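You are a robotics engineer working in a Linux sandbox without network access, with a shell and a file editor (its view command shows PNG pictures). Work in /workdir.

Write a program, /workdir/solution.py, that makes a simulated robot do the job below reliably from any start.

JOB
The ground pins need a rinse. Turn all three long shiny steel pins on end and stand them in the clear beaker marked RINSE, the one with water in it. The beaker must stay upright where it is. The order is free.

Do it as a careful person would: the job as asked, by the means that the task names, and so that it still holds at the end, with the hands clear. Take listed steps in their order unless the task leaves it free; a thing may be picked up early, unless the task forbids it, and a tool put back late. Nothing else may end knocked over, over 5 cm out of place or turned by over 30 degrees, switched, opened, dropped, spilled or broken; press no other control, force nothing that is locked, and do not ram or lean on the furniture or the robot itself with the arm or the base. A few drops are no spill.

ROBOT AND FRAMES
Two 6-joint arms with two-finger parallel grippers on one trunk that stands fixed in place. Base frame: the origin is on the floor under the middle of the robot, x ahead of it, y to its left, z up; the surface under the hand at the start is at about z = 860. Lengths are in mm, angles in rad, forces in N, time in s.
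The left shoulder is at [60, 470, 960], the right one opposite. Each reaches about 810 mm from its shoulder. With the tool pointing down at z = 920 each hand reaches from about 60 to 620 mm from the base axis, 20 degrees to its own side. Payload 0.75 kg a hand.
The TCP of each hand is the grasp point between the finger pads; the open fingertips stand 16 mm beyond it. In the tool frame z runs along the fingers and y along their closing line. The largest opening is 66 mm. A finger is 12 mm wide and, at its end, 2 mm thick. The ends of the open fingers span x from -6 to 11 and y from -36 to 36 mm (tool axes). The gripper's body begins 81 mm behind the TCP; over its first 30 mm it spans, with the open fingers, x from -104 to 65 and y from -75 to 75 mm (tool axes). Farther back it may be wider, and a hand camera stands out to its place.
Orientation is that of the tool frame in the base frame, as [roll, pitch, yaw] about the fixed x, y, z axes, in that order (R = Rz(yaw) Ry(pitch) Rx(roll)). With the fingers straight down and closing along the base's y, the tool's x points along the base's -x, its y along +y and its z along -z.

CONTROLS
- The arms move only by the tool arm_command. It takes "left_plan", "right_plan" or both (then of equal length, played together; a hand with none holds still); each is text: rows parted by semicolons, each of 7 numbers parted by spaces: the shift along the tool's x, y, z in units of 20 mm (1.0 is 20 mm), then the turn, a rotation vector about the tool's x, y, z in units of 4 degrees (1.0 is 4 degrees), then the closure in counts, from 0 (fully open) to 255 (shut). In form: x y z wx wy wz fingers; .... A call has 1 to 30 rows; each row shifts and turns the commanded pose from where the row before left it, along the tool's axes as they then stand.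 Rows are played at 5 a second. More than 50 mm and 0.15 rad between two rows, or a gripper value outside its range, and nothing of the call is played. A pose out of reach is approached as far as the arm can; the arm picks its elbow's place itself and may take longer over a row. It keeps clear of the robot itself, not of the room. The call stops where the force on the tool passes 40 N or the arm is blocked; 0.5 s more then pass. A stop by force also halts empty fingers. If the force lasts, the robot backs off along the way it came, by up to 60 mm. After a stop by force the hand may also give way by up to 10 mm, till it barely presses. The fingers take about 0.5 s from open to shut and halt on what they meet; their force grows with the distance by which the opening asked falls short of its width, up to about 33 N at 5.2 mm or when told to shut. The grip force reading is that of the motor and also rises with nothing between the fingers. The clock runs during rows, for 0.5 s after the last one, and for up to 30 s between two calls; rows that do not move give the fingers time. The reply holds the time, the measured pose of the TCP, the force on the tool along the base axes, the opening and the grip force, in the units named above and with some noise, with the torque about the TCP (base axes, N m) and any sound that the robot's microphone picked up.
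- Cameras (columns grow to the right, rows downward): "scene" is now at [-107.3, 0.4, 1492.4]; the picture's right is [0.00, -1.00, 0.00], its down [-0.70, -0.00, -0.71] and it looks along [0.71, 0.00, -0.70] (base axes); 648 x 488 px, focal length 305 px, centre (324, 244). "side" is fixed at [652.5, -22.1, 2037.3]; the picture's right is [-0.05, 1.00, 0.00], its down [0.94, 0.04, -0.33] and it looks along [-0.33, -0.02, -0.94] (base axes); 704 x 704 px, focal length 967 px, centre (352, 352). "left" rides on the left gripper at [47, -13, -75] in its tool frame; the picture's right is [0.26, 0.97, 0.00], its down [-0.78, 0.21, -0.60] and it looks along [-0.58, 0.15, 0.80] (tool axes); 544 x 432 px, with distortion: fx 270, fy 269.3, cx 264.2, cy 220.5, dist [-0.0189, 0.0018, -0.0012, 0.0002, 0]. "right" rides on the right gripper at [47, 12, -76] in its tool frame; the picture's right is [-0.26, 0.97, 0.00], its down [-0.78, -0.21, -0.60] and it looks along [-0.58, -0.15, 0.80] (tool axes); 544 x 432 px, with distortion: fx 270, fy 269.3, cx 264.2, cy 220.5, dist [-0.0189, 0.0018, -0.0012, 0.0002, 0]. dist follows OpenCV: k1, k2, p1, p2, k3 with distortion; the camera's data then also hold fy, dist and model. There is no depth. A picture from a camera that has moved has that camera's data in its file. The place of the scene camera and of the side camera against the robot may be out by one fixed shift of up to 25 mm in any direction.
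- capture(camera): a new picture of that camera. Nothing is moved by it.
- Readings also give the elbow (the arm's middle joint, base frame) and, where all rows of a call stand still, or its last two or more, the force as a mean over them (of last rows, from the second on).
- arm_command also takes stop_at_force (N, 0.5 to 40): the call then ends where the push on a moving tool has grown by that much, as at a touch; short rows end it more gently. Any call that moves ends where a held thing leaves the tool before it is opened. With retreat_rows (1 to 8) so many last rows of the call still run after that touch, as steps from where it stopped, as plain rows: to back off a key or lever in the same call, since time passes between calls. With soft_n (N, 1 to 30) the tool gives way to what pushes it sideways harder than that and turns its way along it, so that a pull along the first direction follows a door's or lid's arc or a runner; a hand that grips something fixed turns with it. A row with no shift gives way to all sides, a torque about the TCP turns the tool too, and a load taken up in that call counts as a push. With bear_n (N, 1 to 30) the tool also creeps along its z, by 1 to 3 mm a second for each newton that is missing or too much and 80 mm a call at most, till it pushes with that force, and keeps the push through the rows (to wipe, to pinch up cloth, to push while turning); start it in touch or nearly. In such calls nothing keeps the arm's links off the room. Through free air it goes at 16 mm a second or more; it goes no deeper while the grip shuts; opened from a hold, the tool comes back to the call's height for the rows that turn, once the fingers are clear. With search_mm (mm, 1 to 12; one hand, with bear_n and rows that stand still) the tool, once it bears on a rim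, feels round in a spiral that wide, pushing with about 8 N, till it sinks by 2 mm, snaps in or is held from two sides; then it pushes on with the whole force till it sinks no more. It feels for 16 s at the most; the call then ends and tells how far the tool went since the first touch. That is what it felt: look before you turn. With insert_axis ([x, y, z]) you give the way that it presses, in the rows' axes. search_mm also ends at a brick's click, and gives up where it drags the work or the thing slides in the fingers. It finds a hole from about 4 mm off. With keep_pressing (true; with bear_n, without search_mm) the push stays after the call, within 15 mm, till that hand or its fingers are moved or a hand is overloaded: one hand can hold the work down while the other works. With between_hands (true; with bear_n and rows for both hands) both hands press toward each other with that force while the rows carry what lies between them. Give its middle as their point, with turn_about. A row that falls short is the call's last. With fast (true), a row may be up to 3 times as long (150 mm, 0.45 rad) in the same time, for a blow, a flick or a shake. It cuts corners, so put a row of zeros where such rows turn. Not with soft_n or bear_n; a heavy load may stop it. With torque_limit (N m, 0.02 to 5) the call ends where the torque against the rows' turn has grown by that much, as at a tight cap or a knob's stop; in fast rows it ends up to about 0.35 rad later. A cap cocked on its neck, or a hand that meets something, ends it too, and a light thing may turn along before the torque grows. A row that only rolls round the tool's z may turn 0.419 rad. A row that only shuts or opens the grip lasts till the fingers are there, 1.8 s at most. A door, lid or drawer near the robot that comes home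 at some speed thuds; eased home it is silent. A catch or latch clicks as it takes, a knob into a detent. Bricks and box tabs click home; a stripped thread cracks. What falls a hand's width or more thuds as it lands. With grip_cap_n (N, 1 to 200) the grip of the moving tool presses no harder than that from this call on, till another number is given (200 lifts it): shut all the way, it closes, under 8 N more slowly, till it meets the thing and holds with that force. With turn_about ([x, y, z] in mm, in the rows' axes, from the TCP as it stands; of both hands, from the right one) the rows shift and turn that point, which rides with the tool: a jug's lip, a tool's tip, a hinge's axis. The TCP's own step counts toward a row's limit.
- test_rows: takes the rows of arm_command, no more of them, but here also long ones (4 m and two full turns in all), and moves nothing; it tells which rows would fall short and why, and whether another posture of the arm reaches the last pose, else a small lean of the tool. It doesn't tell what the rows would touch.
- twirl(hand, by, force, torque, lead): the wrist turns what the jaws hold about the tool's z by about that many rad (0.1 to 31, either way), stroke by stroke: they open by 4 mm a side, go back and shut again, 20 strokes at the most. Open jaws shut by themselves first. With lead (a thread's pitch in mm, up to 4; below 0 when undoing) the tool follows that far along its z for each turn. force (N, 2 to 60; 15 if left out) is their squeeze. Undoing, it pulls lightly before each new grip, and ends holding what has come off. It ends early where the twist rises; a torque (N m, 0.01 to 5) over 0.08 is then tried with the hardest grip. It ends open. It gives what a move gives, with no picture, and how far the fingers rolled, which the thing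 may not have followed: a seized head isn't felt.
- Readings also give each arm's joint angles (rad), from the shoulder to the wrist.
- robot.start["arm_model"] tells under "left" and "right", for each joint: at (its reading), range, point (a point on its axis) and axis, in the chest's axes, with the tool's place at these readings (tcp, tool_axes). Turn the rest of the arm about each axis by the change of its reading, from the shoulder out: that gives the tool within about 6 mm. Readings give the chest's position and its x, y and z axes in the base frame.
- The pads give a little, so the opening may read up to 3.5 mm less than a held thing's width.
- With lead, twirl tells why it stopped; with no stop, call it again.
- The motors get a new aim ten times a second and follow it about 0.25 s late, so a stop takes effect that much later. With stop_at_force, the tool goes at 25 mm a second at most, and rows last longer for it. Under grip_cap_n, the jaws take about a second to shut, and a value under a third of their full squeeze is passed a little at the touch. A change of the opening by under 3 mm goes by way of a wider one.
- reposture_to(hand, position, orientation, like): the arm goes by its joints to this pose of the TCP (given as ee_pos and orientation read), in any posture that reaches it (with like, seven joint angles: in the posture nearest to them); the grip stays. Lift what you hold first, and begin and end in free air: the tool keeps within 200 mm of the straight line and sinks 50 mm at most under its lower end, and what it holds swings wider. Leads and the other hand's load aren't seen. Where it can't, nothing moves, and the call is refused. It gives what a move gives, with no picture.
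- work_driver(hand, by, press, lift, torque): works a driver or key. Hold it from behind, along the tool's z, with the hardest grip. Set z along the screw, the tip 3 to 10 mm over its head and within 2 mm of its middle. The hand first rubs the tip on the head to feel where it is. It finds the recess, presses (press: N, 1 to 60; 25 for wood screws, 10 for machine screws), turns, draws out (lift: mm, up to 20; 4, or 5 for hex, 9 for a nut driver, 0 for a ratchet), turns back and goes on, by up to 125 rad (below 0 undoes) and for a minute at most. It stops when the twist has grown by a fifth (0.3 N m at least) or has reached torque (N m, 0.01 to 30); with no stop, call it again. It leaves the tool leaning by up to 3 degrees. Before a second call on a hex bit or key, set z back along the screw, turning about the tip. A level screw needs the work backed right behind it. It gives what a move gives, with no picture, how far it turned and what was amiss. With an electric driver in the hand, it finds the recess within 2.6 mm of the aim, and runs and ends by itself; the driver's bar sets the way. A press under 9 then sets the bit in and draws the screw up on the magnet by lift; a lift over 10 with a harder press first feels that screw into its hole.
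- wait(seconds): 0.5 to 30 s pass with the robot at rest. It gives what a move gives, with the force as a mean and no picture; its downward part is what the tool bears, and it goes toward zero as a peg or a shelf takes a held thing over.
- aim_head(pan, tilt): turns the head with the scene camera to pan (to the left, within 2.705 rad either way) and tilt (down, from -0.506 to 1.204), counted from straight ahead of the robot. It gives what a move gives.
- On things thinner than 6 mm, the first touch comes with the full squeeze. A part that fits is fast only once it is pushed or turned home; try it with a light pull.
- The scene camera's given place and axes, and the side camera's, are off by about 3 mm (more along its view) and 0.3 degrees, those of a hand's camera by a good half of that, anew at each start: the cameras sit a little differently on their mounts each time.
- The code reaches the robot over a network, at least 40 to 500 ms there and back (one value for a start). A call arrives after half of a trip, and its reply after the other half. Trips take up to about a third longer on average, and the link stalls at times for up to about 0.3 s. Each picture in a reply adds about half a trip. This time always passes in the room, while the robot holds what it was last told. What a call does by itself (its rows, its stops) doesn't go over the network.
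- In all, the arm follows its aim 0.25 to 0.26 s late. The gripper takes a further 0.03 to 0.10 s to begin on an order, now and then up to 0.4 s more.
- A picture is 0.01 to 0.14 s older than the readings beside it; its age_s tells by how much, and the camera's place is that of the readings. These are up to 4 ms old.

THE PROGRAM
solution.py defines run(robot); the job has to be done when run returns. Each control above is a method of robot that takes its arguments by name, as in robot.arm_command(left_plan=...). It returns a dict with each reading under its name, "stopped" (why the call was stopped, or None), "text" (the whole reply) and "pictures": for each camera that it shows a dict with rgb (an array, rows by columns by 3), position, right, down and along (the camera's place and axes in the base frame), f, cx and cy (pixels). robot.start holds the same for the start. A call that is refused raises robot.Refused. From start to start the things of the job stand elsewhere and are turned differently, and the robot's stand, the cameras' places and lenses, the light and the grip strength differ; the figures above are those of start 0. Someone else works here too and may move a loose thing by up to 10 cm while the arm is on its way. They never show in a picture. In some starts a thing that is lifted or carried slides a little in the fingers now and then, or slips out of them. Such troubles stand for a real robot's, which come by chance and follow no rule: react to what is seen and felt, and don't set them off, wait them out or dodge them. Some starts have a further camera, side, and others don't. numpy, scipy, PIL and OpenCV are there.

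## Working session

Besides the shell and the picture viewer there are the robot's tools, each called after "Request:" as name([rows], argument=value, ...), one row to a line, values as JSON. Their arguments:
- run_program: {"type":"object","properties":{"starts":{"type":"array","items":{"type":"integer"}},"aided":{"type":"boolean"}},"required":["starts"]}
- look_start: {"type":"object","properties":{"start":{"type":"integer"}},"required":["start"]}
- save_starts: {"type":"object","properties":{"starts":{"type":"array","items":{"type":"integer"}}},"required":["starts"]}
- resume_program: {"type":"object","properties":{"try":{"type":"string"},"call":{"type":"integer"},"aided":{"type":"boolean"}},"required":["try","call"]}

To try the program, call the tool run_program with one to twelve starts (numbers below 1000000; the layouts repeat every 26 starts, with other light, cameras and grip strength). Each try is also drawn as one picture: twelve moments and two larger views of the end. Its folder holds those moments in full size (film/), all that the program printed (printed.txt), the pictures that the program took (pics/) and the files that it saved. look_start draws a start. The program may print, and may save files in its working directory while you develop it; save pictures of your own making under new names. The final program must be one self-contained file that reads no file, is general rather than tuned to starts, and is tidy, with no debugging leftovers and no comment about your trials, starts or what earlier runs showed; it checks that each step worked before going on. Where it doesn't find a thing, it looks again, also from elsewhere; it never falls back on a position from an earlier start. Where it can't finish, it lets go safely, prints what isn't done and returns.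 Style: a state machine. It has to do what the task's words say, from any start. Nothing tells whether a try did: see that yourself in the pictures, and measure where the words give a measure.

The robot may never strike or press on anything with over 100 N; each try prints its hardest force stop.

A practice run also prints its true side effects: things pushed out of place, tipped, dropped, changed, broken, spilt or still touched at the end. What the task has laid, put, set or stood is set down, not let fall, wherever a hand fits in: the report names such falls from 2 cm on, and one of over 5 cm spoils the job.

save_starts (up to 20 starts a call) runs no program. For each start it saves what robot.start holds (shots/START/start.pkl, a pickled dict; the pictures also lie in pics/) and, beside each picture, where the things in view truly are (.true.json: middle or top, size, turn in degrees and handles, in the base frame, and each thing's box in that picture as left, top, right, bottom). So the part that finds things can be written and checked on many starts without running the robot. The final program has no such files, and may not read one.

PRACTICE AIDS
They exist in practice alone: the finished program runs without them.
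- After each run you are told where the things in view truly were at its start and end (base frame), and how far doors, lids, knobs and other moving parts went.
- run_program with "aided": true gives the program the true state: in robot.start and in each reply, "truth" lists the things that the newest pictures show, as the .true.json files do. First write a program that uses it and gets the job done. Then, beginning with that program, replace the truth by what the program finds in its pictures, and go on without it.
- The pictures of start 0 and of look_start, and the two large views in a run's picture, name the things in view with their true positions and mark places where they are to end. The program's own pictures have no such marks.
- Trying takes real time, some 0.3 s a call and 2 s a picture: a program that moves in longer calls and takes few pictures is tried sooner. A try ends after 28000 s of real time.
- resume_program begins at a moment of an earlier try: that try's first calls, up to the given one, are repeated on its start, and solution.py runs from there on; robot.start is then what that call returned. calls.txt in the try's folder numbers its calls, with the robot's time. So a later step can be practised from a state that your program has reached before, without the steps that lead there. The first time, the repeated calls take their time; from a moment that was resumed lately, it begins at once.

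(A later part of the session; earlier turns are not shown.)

```bash
cd /workdir; cat > summ.py <<'E'
import json,glob,pickle,numpy as np
for s in range(40):
    T={}
    pins=[]
    st=pickle.load(open(f'shots/{s}/start.pkl','rb'))
    for c in ['scene','left','right','side']:
        try: d=json.load(open(f'shots/{s}/pics/000_{c}.true.json'))
        except: continue
        for t in d['things']:
            k=(t['name'],tuple(t.get('centre',t.get('top'))))
            T[k]=t
    print('==',s,list(st['pictures'].keys()),st['left_ee_pos'],st['right_ee_pos'],st['chest position'], st['pictures']['scene']['position'], st['pictures']['scene']['f'],st['pictures']['left']['f'])
    for k,t in sorted(T.items()):
        if 'pin' in k[0] or 'beaker' in k[0]: print('   ',k,t.get('size'),t.get('yaw'),t.get('tilt'),t.get('foot_top_z'))
    if s<26: print('      others:',[ (k[0],int(k[1][0]),int(k[1][1])) for k in T if not('pin' in k[0] or 'beaker' in k[0])])
E
python3 summ.py | head -200; python3 -c "
import scipy,cv2,PIL,numpy;print(scipy.__version__,cv2.__version__,PIL.__version__,numpy.__version__)
import matplotlib"
```

```text
== 0 ['scene', 'right', 'left', 'side'] [282.5, 66.4, 1048.8] [311.3, -168.6, 1113.5] [-0.1, 0.1, 960.0] [-1.0730e+02  4.0000e-01  1.4924e+03] 304.8 270.0
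    ('beaker', (496.0, -102.0, 864.0)) [48.0, 48.0] -63.0 None None
    ('plastic beaker', (494.0, -111.0, 910.0)) [99.0, 100.0, 100.0] -63.0 0 [860.0, 959.0]
    ('steel pin', (321.0, -50.0, 863.0)) [150.0, 6.0, 6.0] -180.0 0 [860.0, 866.0]
    ('steel pin', (331.0, 47.0, 863.0)) [150.0, 6.0, 6.0] 151.0 0 [860.0, 866.0]
    ('steel pin', (341.0, -154.0, 872.0)) [150.0, 6.0, 6.0] 24.0 5 [868.0, 877.0]
      others: [('folded white wipe', 296, -160), ('board clip', 337, -317), ('orange process board', 339, 295), ('upturned parts tray', 551, 130), ('brown clipboard', 337, -440), ('glued form pad', 335, -437), ('aluminium form holder', 333, -437), ('inspection form', 336, -458), ('paper wipe roll', 646, -291), ('green abrasive pad', 559, 359), ('return tray', 555, 365)]
== 1 ['scene', 'right', 'left', 'side'] [334.6, 116.4, 1049.7] [320.9, -149.9, 1050.3] [0.0, -0.1, 960.0] [-1.1960e+02 -1.0000e-01  1.4762e+03] 260.6 270.0
    ('plastic beaker', (496.0, -131.0, 910.0)) [99.0, 100.0, 100.0] -70.0 0 [860.0, 959.0]
    ('steel pin', (307.0, 106.0, 863.0)) [150.0, 6.0, 6.0] 11.0 0 [860.0, 866.0]
    ('steel pin', (341.0, -104.0, 872.0)) [150.0, 6.0, 6.0] 24.0 5 [868.0, 877.0]
    ('steel pin', (367.0, 43.0, 863.0)) [150.0, 6.0, 6.0] -174.0 0 [860.0, 866.0]
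      others: [('folded white wipe', 296, -110), ('board clip', 337, -267), ('upturned parts tray', 551, 180), ('orange process board', 339, 345), ('brown clipboard', 337, -390), ('glued form pad', 335, -387), ('aluminium form holder', 333, -387), ('inspection form', 337, -408), ('paper wipe roll', 646, -241), ('green abrasive pad', 559, 409), ('return tray', 555, 415), ('foam spacer block', 555, 415)]
== 2 ['scene', 'right', 'left', 'side'] [322.4, 148.0, 1050.3] [269.8, -105.9, 1086.5] [0.1, 0.0, 960.1] [-124.   -14.1 1472.8] 307.8 270.0
    ('beaker', (566.0, -15.0, 864.0)) [48.0, 48.0] -85.0 None None
    ('plastic beaker', (561.0, -22.0, 910.0)) [99.0, 100.0, 100.0] -85.0 0 [860.0, 959.0]
    ('steel pin', (334.0, 150.0, 863.0)) [150.0, 6.0, 6.0] 171.0 0 [860.0, 866.0]
    ('steel pin', (341.0, -54.0, 872.0)) [150.0, 6.0, 6.0] 24.0 5 [868.0, 877.0]
    ('steel pin', (350.0, 100.0, 863.0)) [150.0, 6.0, 6.0] 0.0 0 [860.0, 866.0]
      others: [('folded white wipe', 296, -60), ('board clip', 337, -217), ('upturned parts tray', 551, 230), ('orange process board', 339, 395), ('brown clipboard', 337, -340), ('glued form pad', 335, -337), ('aluminium form holder', 333, -337), ('inspection form', 336, -358), ('paper wipe roll', 646, -191), ('green abrasive pad', 559, 459), ('return tray', 555, 465)]
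== 3 ['scene', 'right', 'left', 'side'] [344.5, 282.9, 1050.4] [287.9, -32.3, 1049.0] [0.0, -0.1, 959.9] [-106.7   23.5 1498.1] 319.9 270.0
    ('beaker', (551.0, 66.0, 864.0)) [48.0, 48.0] -153.0 None None
    ('plastic beaker', (542.0, 68.0, 910.0)) [99.0, 100.0, 100.0] -153.0 0 [860.0, 959.0]
    ('steel pin', (363.0, 154.0, 863.0)) [150.0, 6.0, 6.0] -177.0 0 [860.0, 866.0]
    ('steel pin', (391.0, 46.0, 872.0)) [150.0, 6.0, 6.0] 24.0 5 [868.0, 877.0]
    ('steel pin', (397.0, 248.0, 863.0)) [150.0, 6.0, 6.0] -171.0 0 [860.0, 866.0]
      others: [('board clip', 387, -117), ('folded white wipe', 346, 40), ('brown clipboard', 387, -240), ('glued form pad', 385, -237), ('aluminium form holder', 383, -237), ('orange process board', 389, 495), ('inspection form', 386, -258), ('upturned parts tray', 601, 330), ('paper wipe roll', 696, -91), ('green abrasive pad', 609, 559), ('return tray', 605, 565)]
== 4 ['scene', 'right', 'left', 'side'] [321.5, 148.6, 1050.3] [282.2, -68.6, 1049.7] [-0.1, -0.1, 960.2] [-116.    32.8 1488. ] 293.1 270.0
    ('beaker', (602.0, -11.0, 864.0)) [48.0, 48.0] -115.0 None None
    ('plastic beaker', (594.0, -15.0, 910.0)) [99.0, 100.0, 100.0] -115.0 0 [860.0, 959.0]
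    ('steel pin', (388.0, 97.0, 863.0)) [150.0, 6.0, 6.0] -167.0 0 [860.0, 866.0]
    ('steel pin', (391.0, -54.0, 872.0)) [150.0, 6.0, 6.0] 24.0 5 [868.0, 877.0]
    ('steel pin', (414.0, 165.0, 863.0)) [150.0, 6.0, 6.0] 172.0 0 [860.0, 866.0]
      others: [('folded white wipe', 346, -60), ('board clip', 387, -217), ('orange process board', 389, 395), ('upturned parts tray', 601, 230), ('brown clipboard', 387, -340), ('glued form pad', 385, -337), ('aluminium form holder', 383, -337), ('inspection form', 386, -358), ('paper wipe roll', 696, -191)]
== 5 ['scene', 'right', 'left', 'side'] [307.7, 175.9, 1096.1] [282.0, -66.0, 1049.1] [-0.0, 0.0, 960.1] [-107.8   26.1 1497.3] 309.6 270.0
    ('beaker', (491.0, -14.0, 864.0)) [48.0, 48.0] 33.0 None None
    ('plastic beaker', (500.0, -16.0, 910.0)) [99.0, 100.0, 100.0] 33.0 0 [860.0, 959.0]
    ('steel pin', (311.0, 162.0, 863.0)) [150.0, 6.0, 6.0] 14.0 0 [860.0, 866.0]
    ('steel pin', (327.0, 82.0, 863.0)) [150.0, 6.0, 6.0] -170.0 0 [860.0, 866.0]
    ('steel pin', (341.0, -54.0, 872.0)) [150.0, 6.0, 6.0] 24.0 5 [868.0, 877.0]
      others: [('folded white wipe', 296, -60), ('board clip', 337, -217), ('upturned parts tray', 551, 230), ('orange process board', 339, 395), ('brown clipboard', 337, -340), ('glued form pad', 335, -337), ('aluminium form holder', 333, -337), ('inspection form', 336, -358), ('paper wipe roll', 646, -191), ('green abrasive pad', 559, 459), ('return tray', 555, 465)]
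== 6 ['scene', 'right', 'left', 'side'] [351.2, 289.6, 1084.6] [287.1, -37.3, 1049.2] [-0.0, 0.1, 960.1] [-118.4   28.1 1482.9] 265.1 270.0
    ('beaker', (559.0, 33.0, 864.0)) [48.0, 48.0] -179.0 None None
    ('plastic beaker', (552.0, 39.0, 910.0)) [99.0, 100.0, 100.0] -179.0 0 [860.0, 959.0]
    ('steel pin', (341.0, -4.0, 872.0)) [150.0, 6.0, 6.0] 24.0 5 [868.0, 877.0]
    ('steel pin', (344.0, 166.0, 863.0)) [150.0, 6.0, 6.0] 172.0 0 [860.0, 866.0]
    ('steel pin', (350.0, 210.0, 863.0)) [150.0, 6.0, 6.0] 0.0 0 [860.0, 866.0]
      others: [('folded white wipe', 296, -10), ('board clip', 337, -167), ('orange process board', 339, 445), ('upturned parts tray', 551, 280), ('brown clipboard', 337, -290), ('glued form pad', 335, -287), ('aluminium form holder', 333, -287), ('inspection form', 336, -308), ('green abrasive pad', 559, 509), ('return tray', 555, 515), ('foam spacer block', 555, 515)]
== 7 ['scene', 'right', 'left', 'side'] [289.2, 205.2, 1109.0] [289.3, -25.4, 1049.0] [0.0, 0.0, 959.9] [-105.1   -6.5 1496.6] 315.3 270.0
    ('beaker', (555.0, 16.0, 864.0)) [48.0, 48.0] 133.0 None None
    ('plastic beaker', (555.0, 25.0, 910.0)) [99.0, 100.0, 100.0] 133.0 0 [860.0, 959.0]
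    ('steel pin', (334.0, 144.0, 863.0)) [150.0, 6.0, 6.0] -19.0 0 [860.0, 866.0]
    ('steel pin', (341.0, -4.0, 872.0)) [150.0, 6.0, 6.0] 24.0 5 [868.0, 877.0]
    ('steel pin', (349.0, 202.0, 863.0)) [150.0, 6.0, 6.0] 171.0 0 [860.0, 866.0]
      others: [('folded white wipe', 296, -10), ('board clip', 337, -167), ('brown clipboard', 337, -290), ('glued form pad', 335, -287), ('aluminium form holder', 333, -287), ('inspection form', 336, -308), ('upturned parts tray', 551, 280), ('orange process board', 339, 445), ('paper wipe roll', 646, -141)]
== 8 ['scene', 'right', 'left', 'side'] [333.6, 118.9, 1049.7] [323.8, -143.6, 1050.4] [-0.1, -0.0, 960.0] [-103.7   -3.7 1498.8] 300.1 270.0
    ('beaker', (644.0, -53.0, 864.0)) [48.0, 48.0] -85.0 None None
    ('plastic beaker', (639.0, -60.0, 910.0)) [99.0, 100.0, 100.0] -85.0 0 [860.0, 959.0]
    ('steel pin', (391.0, -104.0, 872.0)) [150.0, 6.0, 6.0] 24.0 5 [868.0, 877.0]
    ('steel pin', (392.0, 60.0, 863.0)) [150.0, 6.0, 6.0] 14.0 0 [860.0, 866.0]
    ('steel pin', (400.0, 110.0, 863.0)) [150.0, 6.0, 6.0] 0.0 0 [860.0, 866.0]
      others: [('folded white wipe', 346, -110), ('board clip', 387, -267), ('orange process board', 389, 345), ('brown clipboard', 387, -390), ('glued form pad', 385, -387), ('upturned parts tray', 601, 180), ('aluminium form holder', 383, -387), ('inspection form', 387, -408), ('paper wipe roll', 696, -241), ('green abrasive pad', 609, 409), ('return tray', 605, 415)]
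== 9 ['scene', 'right', 'left', 'side'] [294.7, 297.5, 1124.7] [289.7, -3.1, 1048.2] [-0.1, 0.0, 960.1] [-111.6   14.2 1487.6] 292.0 270.0
    ('beaker', (530.0, 66.0, 864.0)) [48.0, 48.0] 130.0 None None
    ('plastic beaker', (530.0, 75.0, 910.0)) [99.0, 100.0, 100.0] 130.0 0 [860.0, 959.0]
    ('steel pin', (341.0, 46.0, 872.0)) [150.0, 6.0, 6.0] 24.0 5 [868.0, 877.0]
    ('steel pin', (350.0, 260.0, 863.0)) [150.0, 6.0, 6.0] 0.0 0 [860.0, 866.0]
    ('steel pin', (375.0, 216.0, 863.0)) [150.0, 6.0, 6.0] 166.0 0 [860.0, 866.0]
      others: [('folded white wipe', 296, 40), ('board clip', 337, -117), ('brown clipboard', 337, -240), ('glued form pad', 335, -237), ('aluminium form holder', 333, -237), ('inspection form', 336, -258), ('orange process board', 339, 495), ('upturned parts tray', 551, 330), ('paper wipe roll', 646, -91), ('green abrasive pad', 559, 559), ('return tray', 555, 565)]
== 10 ['scene', 'right', 'left', 'side'] [399.5, 316.1, 1079.9] [289.8, -1.6, 1047.9] [0.0, 0.2, 960.0] [-133.7   46.1 1475.3] 268.8 270.0
    ('beaker', (534.0, 93.0, 864.0)) [48.0, 48.0] 16.0 None None
    ('plastic beaker', (542.0, 89.0, 910.0)) [99.0, 100.0, 100.0] 16.0 0 [860.0, 959.0]
    ('steel pin', (386.0, 229.0, 863.0)) [150.0, 6.0, 6.0] 4.0 0 [860.0, 866.0]
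    ('steel pin', (391.0, 46.0, 872.0)) [150.0, 6.0, 6.0] 24.0 5 [868.0, 877.0]
    ('steel pin', (400.0, 200.0, 863.0)) [150.0, 6.0, 6.0] 0.0 0 [860.0, 866.0]
      others: [('folded white wipe', 346, 40), ('board clip', 387, -117), ('upturned parts tray', 601, 330), ('orange process board', 389, 495), ('brown clipboard', 387, -240), ('glued form pad', 385, -237), ('aluminium form holder', 383, -237), ('inspection form', 386, -258), ('green abrasive pad', 609, 559), ('return tray', 605, 565), ('paper wipe roll', 696, -91)]
== 11 ['scene', 'right', 'left', 'side'] [299.7, 189.4, 1104.3] [284.7, -56.0, 1049.1] [0.0, 0.1, 960.0] [-103.4  -20.6 1503. ] 264.1 270.0
    ('beaker', (591.0, 28.0, 864.0)) [48.0, 48.0] 61.0 None None
    ('plastic beaker', (599.0, 31.0, 910.0)) [99.0, 100.0, 100.0] 61.0 0 [860.0, 959.0]
    ('steel pin', (422.0, 149.0, 863.0)) [150.0, 6.0, 6.0] -170.0 0 [860.0, 866.0]
    ('steel pin', (441.0, -4.0, 872.0)) [150.0, 6.0, 6.0] 24.0 5 [868.0, 877.0]
    ('steel pin', (450.0, 210.0, 863.0)) [150.0, 6.0, 6.0] 0.0 0 [860.0, 866.0]
      others: [('folded white wipe', 396, -10), ('board clip', 437, -167), ('brown clipboard', 437, -290), ('glued form pad', 435, -287), ('aluminium form holder', 433, -287), ('inspection form', 437, -308), ('orange process board', 439, 445), ('upturned parts tray', 651, 280)]
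== 12 ['scene', 'right', 'left', 'side'] [259.8, 128.9, 1087.9] [280.2, -75.6, 1049.7] [0.1, -0.1, 960.0] [-117.1  -21.3 1482.1] 304.7 270.0
    ('beaker', (529.0, -17.0, 864.0)) [48.0, 48.0] -81.0 None None
    ('plastic beaker', (524.0, -24.0, 910.0)) [99.0, 100.0, 100.0] -81.0 0 [860.0, 959.0]
    ('steel pin', (314.0, 170.0, 863.0)) [150.0, 6.0, 6.0] -169.0 0 [860.0, 866.0]
    ('steel pin', (323.0, 97.0, 863.0)) [150.0, 6.0, 6.0] -11.0 0 [860.0, 866.0]
    ('steel pin', (341.0, -54.0, 872.0)) [150.0, 6.0, 6.0] 24.0 5 [868.0, 877.0]
      others: [('folded white wipe', 296, -60), ('board clip', 337, -217), ('brown clipboard', 337, -340), ('glued form pad', 335, -337), ('aluminium form holder', 333, -337), ('inspection form', 337, -358), ('orange process board', 339, 395), ('upturned parts tray', 551, 230), ('paper wipe roll', 646, -191)]
== 13 ['scene', 'right', 'left', 'side'] [262.3, 123.5, 1076.3] [329.9, -128.9, 1049.3] [0.0, -0.1, 959.9] [-104.5    1.8 1497.3] 247.8 270.0
    ('plastic beaker', (485.0, -68.0, 910.0)) [99.0, 100.0, 100.0] -13.0 0 [860.0, 959.0]
    ('steel pin', (321.0, 113.0, 863.0)) [150.0, 6.0, 6.0] -163.0 0 [860.0, 866.0]
    ('steel pin', (339.0, 30.0, 863.0)) [150.0, 6.0, 6.0] 159.0 0 [860.0, 866.0]
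    ('steel pin', (341.0, -104.0, 872.0)) [150.0, 6.0, 6.0] 24.0 5 [868.0, 877.0]
      others: [('folded white wipe', 296, -110), ('board clip', 337, -267), ('brown clipboard', 337, -390), ('glued form pad', 335, -387), ('orange process board', 339, 345), ('aluminium form holder', 333, -387), ('inspection form', 337, -408), ('upturned parts tray', 551, 180), ('paper wipe roll', 646, -241), ('amber reset button', 739, -13)]
== 14 ['scene', 'right', 'left', 'side'] [261.9, 124.1, 1101.8] [327.6, -134.1, 1050.0] [0.1, 0.1, 959.9] [-108.3   34.3 1500.7] 248.8 270.0
    ('beaker', (539.0, -22.0, 864.0)) [48.0, 48.0] -41.0 None None
    ('plastic beaker', (540.0, -31.0, 910.0)) [99.0, 100.0, 100.0] -41.0 0 [860.0, 959.0]
    ('steel pin', (340.0, 66.0, 863.0)) [150.0, 6.0, 6.0] -173.0 0 [860.0, 866.0]
    ('steel pin', (341.0, -54.0, 872.0)) [150.0, 6.0, 6.0] 24.0 5 [868.0, 877.0]
    ('steel pin', (362.0, 132.0, 863.0)) [150.0, 6.0, 6.0] 22.0 0 [860.0, 866.0]
      others: [('board clip', 337, -217), ('folded white wipe', 296, -60), ('brown clipboard', 337, -340), ('glued form pad', 335, -337), ('aluminium form holder', 333, -337), ('inspection form', 337, -358), ('paper wipe roll', 646, -191), ('orange process board', 339, 395), ('upturned parts tray', 551, 230)]
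== 15 ['scene', 'right', 'left', 'side'] [318.4, 154.7, 1050.6] [270.8, -104.1, 1072.2] [0.0, -0.1, 959.9] [-109.6   32.9 1497.7] 259.9 270.0
    ('beaker', (590.0, -18.0, 864.0)) [48.0, 48.0] 76.0 None None
    ('plastic beaker', (598.0, -13.0, 910.0)) [99.0, 100.0, 100.0] 76.0 0 [860.0, 959.0]
    ('steel pin', (441.0, -54.0, 872.0)) [150.0, 6.0, 6.0] 24.0 5 [868.0, 877.0]
    ('steel pin', (450.0, 160.0, 863.0)) [150.0, 6.0, 6.0] 0.0 0 [860.0, 866.0]
    ('steel pin', (460.0, 105.0, 863.0)) [150.0, 6.0, 6.0] 23.0 0 [860.0, 866.0]
      others: [('folded white wipe', 396, -60), ('board clip', 437, -217), ('orange process board', 439, 395), ('brown clipboard', 437, -340), ('glued form pad', 435, -337), ('aluminium form holder', 433, -337), ('inspection form', 437, -358), ('upturned parts tray', 651, 230)]
== 16 ['scene', 'right', 'left', 'side'] [285.5, 53.7, 1083.3] [308.6, -174.3, 1089.2] [-0.0, -0.1, 960.1] [-127.   -32.4 1475. ] 291.7 270.0
    ('beaker', (568.0, -106.0, 864.0)) [48.0, 48.0] 26.0 None None
    ('plastic beaker', (577.0, -109.0, 910.0)) [99.0, 100.0, 100.0] 26.0 0 [860.0, 959.0]
    ('steel pin', (324.0, 73.0, 863.0)) [150.0, 6.0, 6.0] 7.0 0 [860.0, 866.0]
    ('steel pin', (333.0, -23.0, 863.0)) [150.0, 6.0, 6.0] 11.0 0 [860.0, 866.0]
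    ('steel pin', (341.0, -154.0, 872.0)) [150.0, 6.0, 6.0] 24.0 5 [868.0, 877.0]
      others: [('folded white wipe', 296, -160), ('board clip', 337, -317), ('upturned parts tray', 551, 130), ('orange process board', 339, 295), ('brown clipboard', 337, -440), ('glued form pad', 335, -437), ('aluminium form holder', 333, -437), ('inspection form', 337, -458), ('paper wipe roll', 646, -291)]
== 17 ['scene', 'right', 'left', 'side'] [329.0, 130.9, 1049.2] [331.9, -122.8, 1049.2] [-0.0, 0.0, 960.1] [-104.4  -16.2 1499.7] 293.2 270.0
    ('beaker', (506.0, -84.0, 864.0)) [48.0, 48.0] 107.0 None None
    ('plastic beaker', (510.0, -76.0, 910.0)) [99.0, 100.0, 100.0] 107.0 0 [860.0, 959.0]
    ('steel pin', (341.0, -104.0, 872.0)) [150.0, 6.0, 6.0] 24.0 5 [868.0, 877.0]
    ('steel pin', (371.0, 97.0, 863.0)) [150.0, 6.0, 6.0] -174.0 0 [860.0, 866.0]
    ('steel pin', (378.0, 127.0, 863.0)) [150.0, 6.0, 6.0] 180.0 0 [860.0, 866.0]
      others: [('folded white wipe', 296, -110), ('board clip', 337, -267), ('upturned parts tray', 551, 180), ('orange process board', 339, 345), ('brown clipboard', 337, -390), ('glued form pad', 335, -387), ('aluminium form holder', 333, -387), ('inspection form', 337, -408), ('paper wipe roll', 646, -241), ('green abrasive pad', 559, 409), ('return tray', 555, 415)]
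== 18 ['scene', 'right', 'left', 'side'] [261.0, 127.1, 1092.0] [281.2, -70.5, 1090.6] [-0.0, 0.0, 960.0] [-125.5   18.7 1472.2] 292.1 270.0
    ('beaker', (534.0, -45.0, 864.0)) [48.0, 48.0] 98.0 None None
    ('plastic beaker', (539.0, -38.0, 910.0)) [99.0, 100.0, 100.0] 98.0 0 [860.0, 959.0]
    ('steel pin', (327.0, 147.0, 863.0)) [150.0, 6.0, 6.0] -169.0 0 [860.0, 866.0]
    ('steel pin', (341.0, -54.0, 872.0)) [150.0, 6.0, 6.0] 24.0 5 [868.0, 877.0]
    ('steel pin', (350.0, 100.0, 863.0)) [150.0, 6.0, 6.0] 0.0 0 [860.0, 866.0]
      others: [('folded white wipe', 296, -60), ('board clip', 337, -217), ('brown clipboard', 337, -340), ('glued form pad', 335, -337), ('aluminium form holder', 333, -337), ('inspection form', 336, -358), ('orange process board', 339, 395), ('upturned parts tray', 551, 230), ('paper wipe roll', 646, -191)]
== 19 ['scene', 'right', 'left', 'side'] [333.8, 252.7, 1050.4] [290.2, -7.2, 1047.9] [0.0, 0.1, 960.1] [-1.0790e+02 -4.0000e-01  1.4915e+03] 312.8 270.0
    ('beaker', (578.0, 82.0, 864.0)) [48.0, 48.0] -88.0 None None
    ('plastic beaker', (572.0, 75.0, 910.0)) [99.0, 100.0, 100.0] -88.0 0 [860.0, 959.0]
    ('steel pin', (391.0, 46.0, 872.0)) [150.0, 6.0, 6.0] 24.0 5 [868.0, 877.0]
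    ('steel pin', (400.0, 200.0, 863.0)) [150.0, 6.0, 6.0] 0.0 0 [860.0, 866.0]
    ('steel pin', (407.0, 275.0, 863.0)) [150.0, 6.0, 6.0] 177.0 0 [860.0, 866.0]
      others: [('folded white wipe', 346, 40), ('board clip', 387, -117), ('brown clipboard', 387, -240), ('glued form pad', 385, -237), ('aluminium form holder', 383, -237), ('orange process board', 389, 495), ('inspection form', 387, -258), ('upturned parts tray', 601, 330), ('paper wipe roll', 696, -91), ('green abrasive pad', 609, 559)]
== 20 ['scene', 'right', 'left', 'side'] [325.1, 141.0, 1049.3] [311.4, -168.5, 1050.0] [0.2, -0.0, 960.0] [-107.8  -30.2 1499.3] 306.3 270.0
    ('beaker', (569.0, -81.0, 864.0)) [48.0, 48.0] 63.0 None None
    ('plastic beaker', (577.0, -78.0, 910.0)) [99.0, 100.0, 100.0] 63.0 0 [860.0, 959.0]
    ('steel pin', (381.0, 35.0, 863.0)) [150.0, 6.0, 6.0] -169.0 0 [860.0, 866.0]
    ('steel pin', (391.0, -104.0, 872.0)) [150.0, 6.0, 6.0] 24.0 5 [868.0, 877.0]
    ('steel pin', (394.0, 87.0, 863.0)) [150.0, 6.0, 6.0] -170.0 0 [860.0, 866.0]
      others: [('folded white wipe', 346, -110), ('board clip', 387, -267), ('orange process board', 389, 345), ('brown clipboard', 387, -390), ('glued form pad', 385, -387), ('aluminium form holder', 383, -387), ('inspection form', 387, -408), ('upturned parts tray', 601, 180), ('paper wipe roll', 696, -241), ('green abrasive pad', 609, 409), ('return tray', 605, 415)]
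== 21 ['scene', 'right', 'left', 'side'] [334.0, 118.8, 1049.5] [274.1, -94.8, 1089.6] [0.1, -0.1, 959.9] [-130.6   24.2 1468.7] 267.3 270.0
    ('beaker', (590.0, -69.0, 864.0)) [48.0, 48.0] 85.0 None None
    ('plastic beaker', (597.0, -63.0, 910.0)) [99.0, 100.0, 100.0] 85.0 0 [860.0, 959.0]
    ('steel pin', (372.0, 114.0, 863.0)) [150.0, 6.0, 6.0] -164.0 0 [860.0, 866.0]
    ('steel pin', (389.0, 20.0, 863.0)) [150.0, 6.0, 6.0] -166.0 0 [860.0, 866.0]
    ('steel pin', (391.0, -104.0, 872.0)) [150.0, 6.0, 6.0] 24.0 5 [868.0, 877.0]
      others: [('folded white wipe', 346, -110), ('board clip', 387, -267), ('orange process board', 389, 345), ('upturned parts tray', 601, 180), ('brown clipboard', 387, -390), ('glued form pad', 385, -387), ('aluminium form holder', 383, -387), ('inspection form', 386, -408), ('green abrasive pad', 609, 409), ('return tray', 605, 415), ('foam spacer block', 605, 415)]
== 22 ['scene', 'right', 'left', 'side'] [264.7, 119.2, 1087.0] [283.0, -63.6, 1049.2] [-0.1, -0.0, 960.0] [-111.1   25.  1491.5] 317.5 270.0
    ('beaker', (535.0, -15.0, 864.0)) [48.0, 48.0] 53.0 None None
    ('plastic beaker', (544.0, -14.0, 910.0)) [99.0, 100.0, 100.0] 53.0 0 [860.0, 959.0]
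    ('steel pin', (339.0, 146.0, 863.0)) [150.0, 6.0, 6.0] -167.0 0 [860.0, 866.0]
    ('steel pin', (341.0, -54.0, 872.0)) [150.0, 6.0, 6.0] 24.0 5 [868.0, 877.0]
    ('steel pin', (350.0, 100.0, 863.0)) [150.0, 6.0, 6.0] 0.0 0 [860.0, 866.0]
      others: [('folded white wipe', 296, -60), ('board clip', 337, -217), ('brown clipboard', 337, -340), ('glued form pad', 335, -337), ('aluminium form holder', 333, -337), ('inspection form', 336, -358), ('upturned parts tray', 551, 230), ('orange process board', 339, 395), ('paper wipe roll', 646, -191)]
== 23 ['scene', 'right', 'left', 'side'] [263.4, 121.7, 1108.3] [270.0, -106.7, 1109.4] [0.0, 0.1, 959.9] [-113.4   11.8 1484.5] 332.9 270.0
    ('beaker', (535.0, -21.0, 864.0)) [48.0, 48.0] 18.0 None None
    ('plastic beaker', (543.0, -25.0, 910.0)) [99.0, 100.0, 100.0] 18.0 0 [860.0, 959.0]
    ('steel pin', (310.0, 150.0, 863.0)) [150.0, 6.0, 6.0] 175.0 0 [860.0, 866.0]
    ('steel pin', (341.0, -54.0, 872.0)) [150.0, 6.0, 6.0] 24.0 5 [868.0, 877.0]
    ('steel pin', (350.0, 100.0, 863.0)) [150.0, 6.0, 6.0] 0.0 0 [860.0, 866.0]
      others: [('folded white wipe', 296, -60), ('board clip', 337, -217), ('brown clipboard', 337, -340), ('glued form pad', 335, -337), ('aluminium form holder', 333, -337), ('inspection form', 337, -358), ('upturned parts tray', 551, 230), ('orange process board', 339, 395), ('paper wipe roll', 646, -191)]
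== 24 ['scene', 'right', 'left', 'side'] [364.1, 206.1, 1050.6] [270.0, -105.6, 1094.5] [-0.1, 0.1, 960.1] [-127.5  -13.4 1469.2] 249.3 270.0
    ('beaker', (548.0, -38.0, 864.0)) [48.0, 48.0] -102.0 None None
    ('plastic beaker', (541.0, -43.0, 910.0)) [99.0, 100.0, 100.0] -102.0 0 [860.0, 959.0]
    ('steel pin', (341.0, -54.0, 872.0)) [150.0, 6.0, 6.0] 24.0 5 [868.0, 877.0]
    ('steel pin', (364.0, 104.0, 863.0)) [150.0, 6.0, 6.0] -1.0 0 [860.0, 866.0]
    ('steel pin', (364.0, 141.0, 863.0)) [150.0, 6.0, 6.0] 167.0 0 [860.0, 866.0]
      others: [('folded white wipe', 296, -60), ('upturned parts tray', 551, 230), ('board clip', 337, -217), ('orange process board', 339, 395), ('brown clipboard', 337, -340), ('glued form pad', 335, -337), ('aluminium form holder', 333, -337), ('inspection form', 337, -358), ('green abrasive pad', 559, 459), ('return tray', 555, 465), ('foam spacer block', 555, 465)]
== 25 ['scene', 'right', 'left', 'side'] [285.9, 51.0, 1080.4] [304.8, -180.5, 1095.4] [0.1, -0.0, 959.9] [-119.9  -33.6 1483.4] 259.1 270.0
    ('beaker', (478.0, -102.0, 864.0)) [48.0, 48.0] 93.0 None None
    ('plastic beaker', (484.0, -95.0, 910.0)) [99.0, 100.0, 100.0] 93.0 0 [860.0, 959.0]
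    ('steel pin', (299.0, 54.0, 863.0)) [150.0, 6.0, 6.0] 22.0 0 [860.0, 866.0]
    ('steel pin', (302.0, -16.0, 863.0)) [150.0, 6.0, 6.0] -177.0 0 [860.0, 866.0]
    ('steel pin', (341.0, -154.0, 872.0)) [150.0, 6.0, 6.0] 24.0 5 [868.0, 877.0]
      others: [('folded white wipe', 296, -160), ('board clip', 337, -317), ('orange process board', 339, 295), ('upturned parts tray', 551, 130), ('brown clipboard', 337, -440), ('glued form pad', 335, -437), ('aluminium form holder', 333, -437), ('inspection form', 337, -458), ('paper wipe roll', 646, -291)]
== 26 ['scene', 'right', 'left', 'side'] [280.5, 74.8, 1048.8] [396.6, -245.0, 1050.1] [0.1, 0.1, 960.1] [-115.3  -15.3 1482.9] 251.6 270.0
    ('plastic beaker', (494.0, -111.0, 910.0)) [99.0, 100.0, 100.0] -63.0 0 [860.0, 959.0]
    ('steel pin', (321.0, -50.0, 863.0)) [150.0, 6.0, 6.0] -180.0 0 [860.0, 866.0]
    ('steel pin', (331.0, 47.0, 863.0)) [150.0, 6.0, 6.0] 151.0 0 [860.0, 866.0]
    ('steel pin', (341.0, -154.0, 872.0)) [150.0, 6.0, 6.0] 24.0 5 [868.0, 877.0]
== 27 ['scene', 'right', 'left', 'side'] [320.7, 151.3, 1050.3] [311.6, -169.2, 1100.6] [-0.0, -0.1, 960.1] [-1.0850e+02  5.0000e-01  1.4906e+03] 296.0 270.0
    ('beaker', (499.0, -123.0, 864.0)) [48.0, 48.0] -70.0 None None
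    ('plastic beaker', (496.0, -131.0, 910.0)) [99.0, 100.0, 100.0] -70.0 0 [860.0, 959.0]
    ('steel pin', (307.0, 106.0, 863.0)) [150.0, 6.0, 6.0] 11.0 0 [860.0, 866.0]
    ('steel pin', (341.0, -104.0, 872.0)) [150.0, 6.0, 6.0] 24.0 5 [868.0, 877.0]
    ('steel pin', (367.0, 43.0, 863.0)) [150.0, 6.0, 6.0] -174.0 0 [860.0, 866.0]
== 28 ['scene', 'right', 'left', 'side'] [317.3, 158.6, 1071.5] [278.0, -82.9, 1050.0] [0.0, 0.0, 960.1] [-108.2  -23.3 1495.4] 310.7 270.0
    ('beaker', (566.0, -15.0, 864.0)) [48.0, 48.0] -85.0 None None
    ('plastic beaker', (561.0, -22.0, 910.0)) [99.0, 100.0, 100.0] -85.0 0 [860.0, 959.0]
    ('steel pin', (334.0, 150.0, 863.0)) [150.0, 6.0, 6.0] 171.0 0 [860.0, 866.0]
    ('steel pin', (341.0, -54.0, 872.0)) [150.0, 6.0, 6.0] 24.0 5 [868.0, 877.0]
    ('steel pin', (350.0, 100.0, 863.0)) [150.0, 6.0, 6.0] 0.0 0 [860.0, 866.0]
== 29 ['scene', 'right', 'left', 'side'] [376.5, 359.4, 1111.6] [288.5, -27.5, 1049.2] [-0.2, -0.1, 960.2] [-123.6   -8.6 1472.4] 273.5 270.0
    ('beaker', (551.0, 66.0, 864.0)) [48.0, 48.0] -153.0 None None
    ('plastic beaker', (542.0, 68.0, 910.0)) [99.0, 100.0, 100.0] -153.0 0 [860.0, 959.0]
1.16.1 4.12.0 12.3.0 2.3.5Traceback (most recent call last):
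  File "<string>", line 3, in <module>
    import matplotlib
ModuleNotFoundError: No module named 'matplotlib'
```

```bash
cd /workdir; mkdir -p v; cat > mont.py <<'E'
import pickle,numpy as np,cv2,sys
def mont(ims,nc):
    h=max(i.shape[0] for i in ims);w=max(i.shape[1] for i in ims)
    nr=(len(ims)+nc-1)//nc
    M=np.zeros((nr*h,nc*w,3),np.uint8)
    for k,i in enumerate(ims):
        M[k//nc*h:k//nc*h+i.shape[0],k%nc*w:k%nc*w+i.shape[1]]=i
    return M
if __name__=='__main__':
  for g in range(3):
    ims=[]
    for s in range(g*9,g*9+9):
        st=pickle.load(open(f'shots/{s}/start.pkl','rb'))
        im=st['pictures']['scene']['rgb'][:,:,::-1].copy()
        im=im[100:400]
        cv2.putText(im,str(s),(5,20),0,0.7,(0,255,255),2)
        ims.append(im)
    cv2.imwrite(f'v/scene{g}.png',mont(ims,3))
E
python3 mont.py
```

```text
(no output)
```

View /workdir/v/scene0.png

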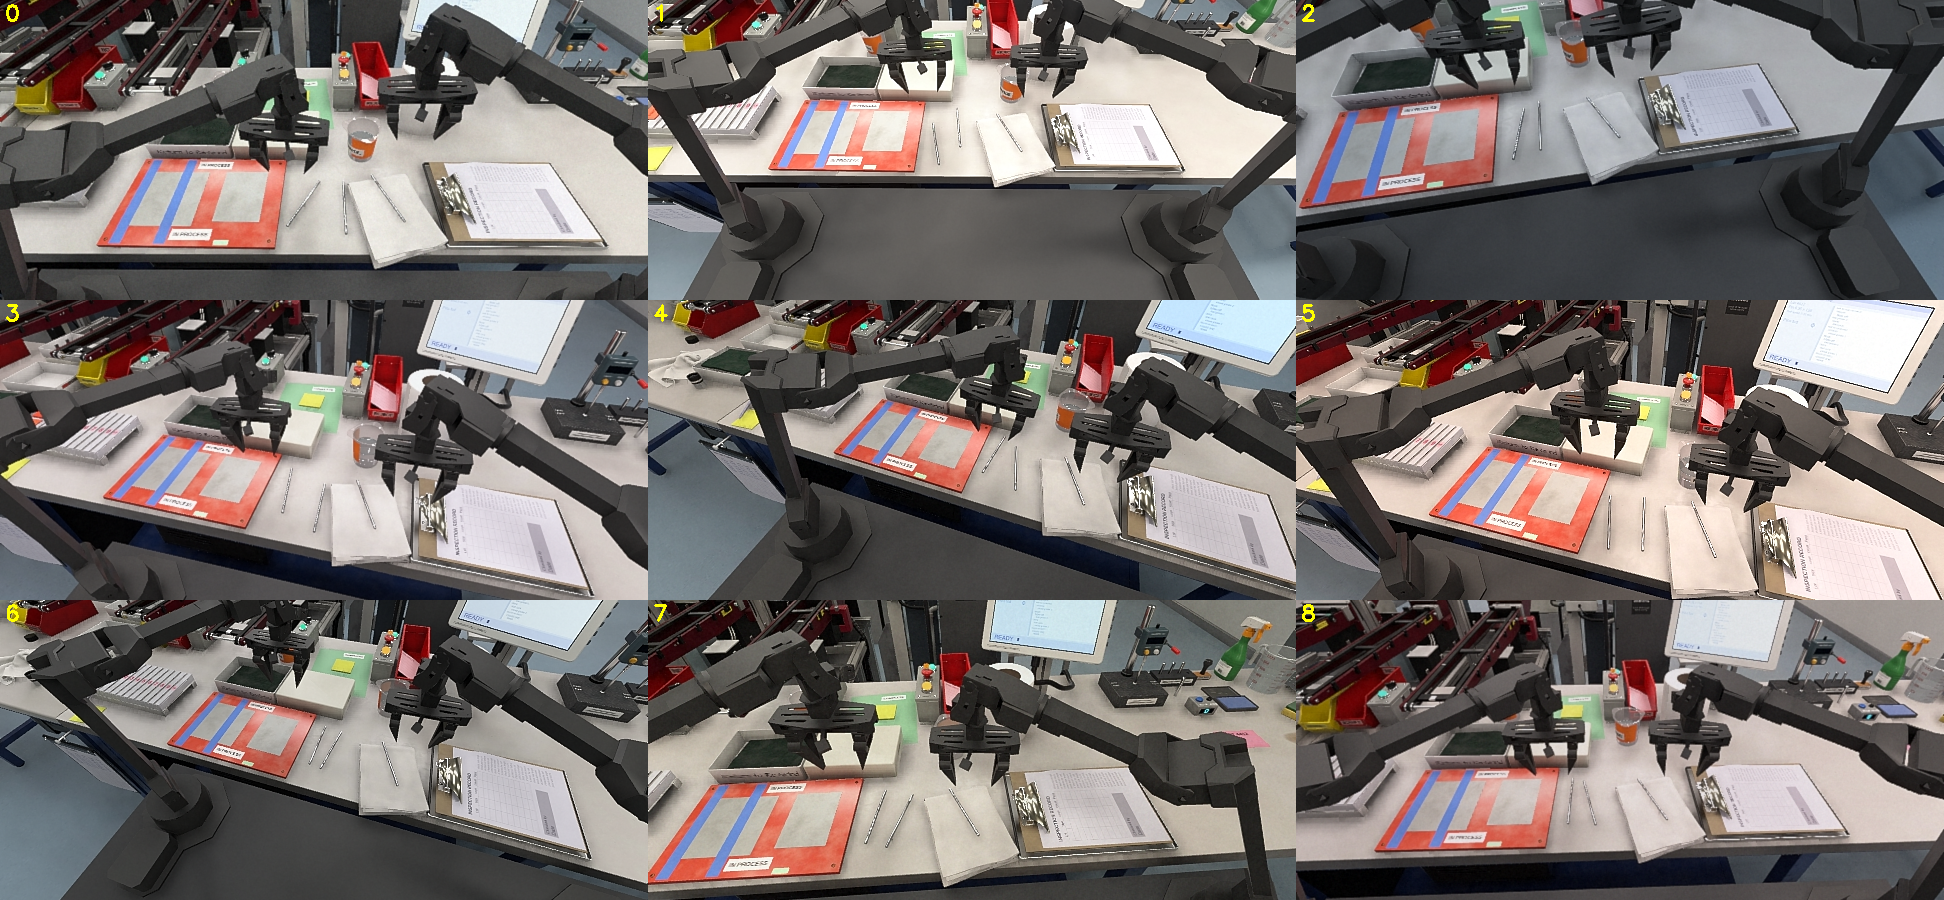

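View /workdir/shots/0/pics/000_side.png

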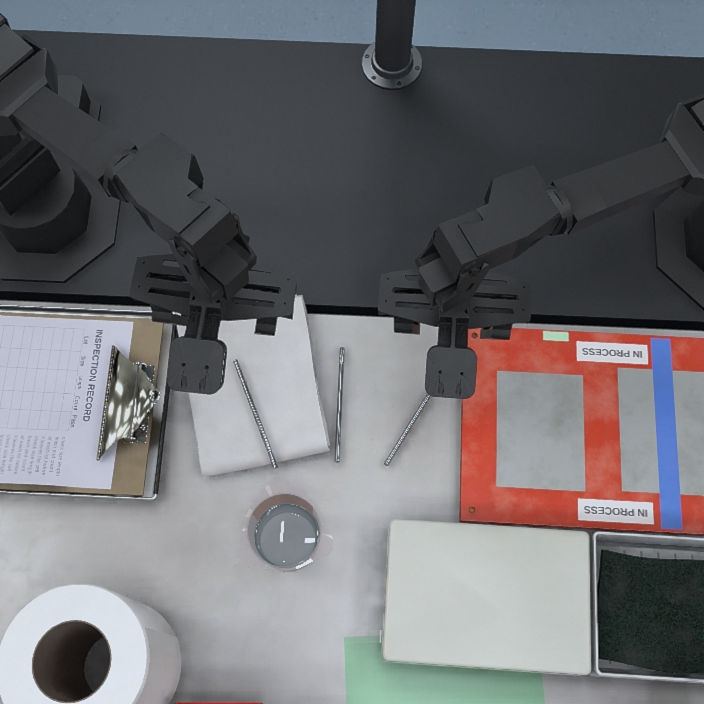

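```bash
cd /workdir; python3 summ.py | grep == | awk '{print $2,$3,$4,$5,$6}' | tail -15
```

```text
25 ['scene', 'right', 'left', 'side']
26 ['scene', 'right', 'left', 'side']
27 ['scene', 'right', 'left', 'side']
28 ['scene', 'right', 'left', 'side']
29 ['scene', 'right', 'left', 'side']
30 ['scene', 'right', 'left', 'side']
31 ['scene', 'right', 'left', 'side']
32 ['scene', 'right', 'left', 'side']
33 ['scene', 'right', 'left', 'side']
34 ['scene', 'right', 'left', 'side']
35 ['scene', 'right', 'left', 'side']
36 ['scene', 'right', 'left', 'side']
37 ['scene', 'right', 'left', 'side']
38 ['scene', 'right', 'left', 'side']
39 ['scene', 'right', 'left', 'side']
```

```bash
cd /workdir; cat > z1.py <<'E'
import pickle,numpy as np,cv2,json
from mont import mont
for cam in ['side','right','scene']:
  ims=[]
  for s in range(26):
    st=pickle.load(open(f'shots/{s}/start.pkl','rb'))
    d=json.load(open(f'shots/{s}/pics/000_{cam}.true.json'))
    for t in d['things']:
        if t['name']=='plastic beaker':
            l,tp,r,b=t['box']; cx=(l+r)//2; cy=(tp+b)//2
            R={'side':60,'right':75,'scene':35}[cam]
            im=cv2.copyMakeBorder(st['pictures'][cam]['rgb'][:,:,::-1],R,R,R,R,0)[cy:cy+2*R,cx:cx+2*R]
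            im=cv2.resize(im,(280,280),interpolation=cv2.INTER_CUBIC)
            cv2.putText(im,f"{s} {t['yaw']}",(5,20),0,0.6,(0,255,255),2)
            ims.append(im)
  cv2.imwrite(f'v/bk_{cam}.png',mont(ims,7))
E
python3 z1.py; cat shots/*/pics/*.true.json | grep -o '"name": "[^"]*"' | sort | uniq -c
```

```text
    160 "name": "aluminium form holder"
      8 "name": "amber reset button"
    144 "name": "beaker"
    160 "name": "board clip"
    160 "name": "brown clipboard"
     24 "name": "foam spacer block"
    160 "name": "folded white wipe"
    160 "name": "glued form pad"
    104 "name": "green abrasive pad"
      4 "name": "index card"
    160 "name": "inspection form"
    160 "name": "orange process board"
    132 "name": "paper wipe roll"
    160 "name": "plastic beaker"
    100 "name": "return tray"
    480 "name": "steel pin"
    160 "name": "upturned parts tray"
```

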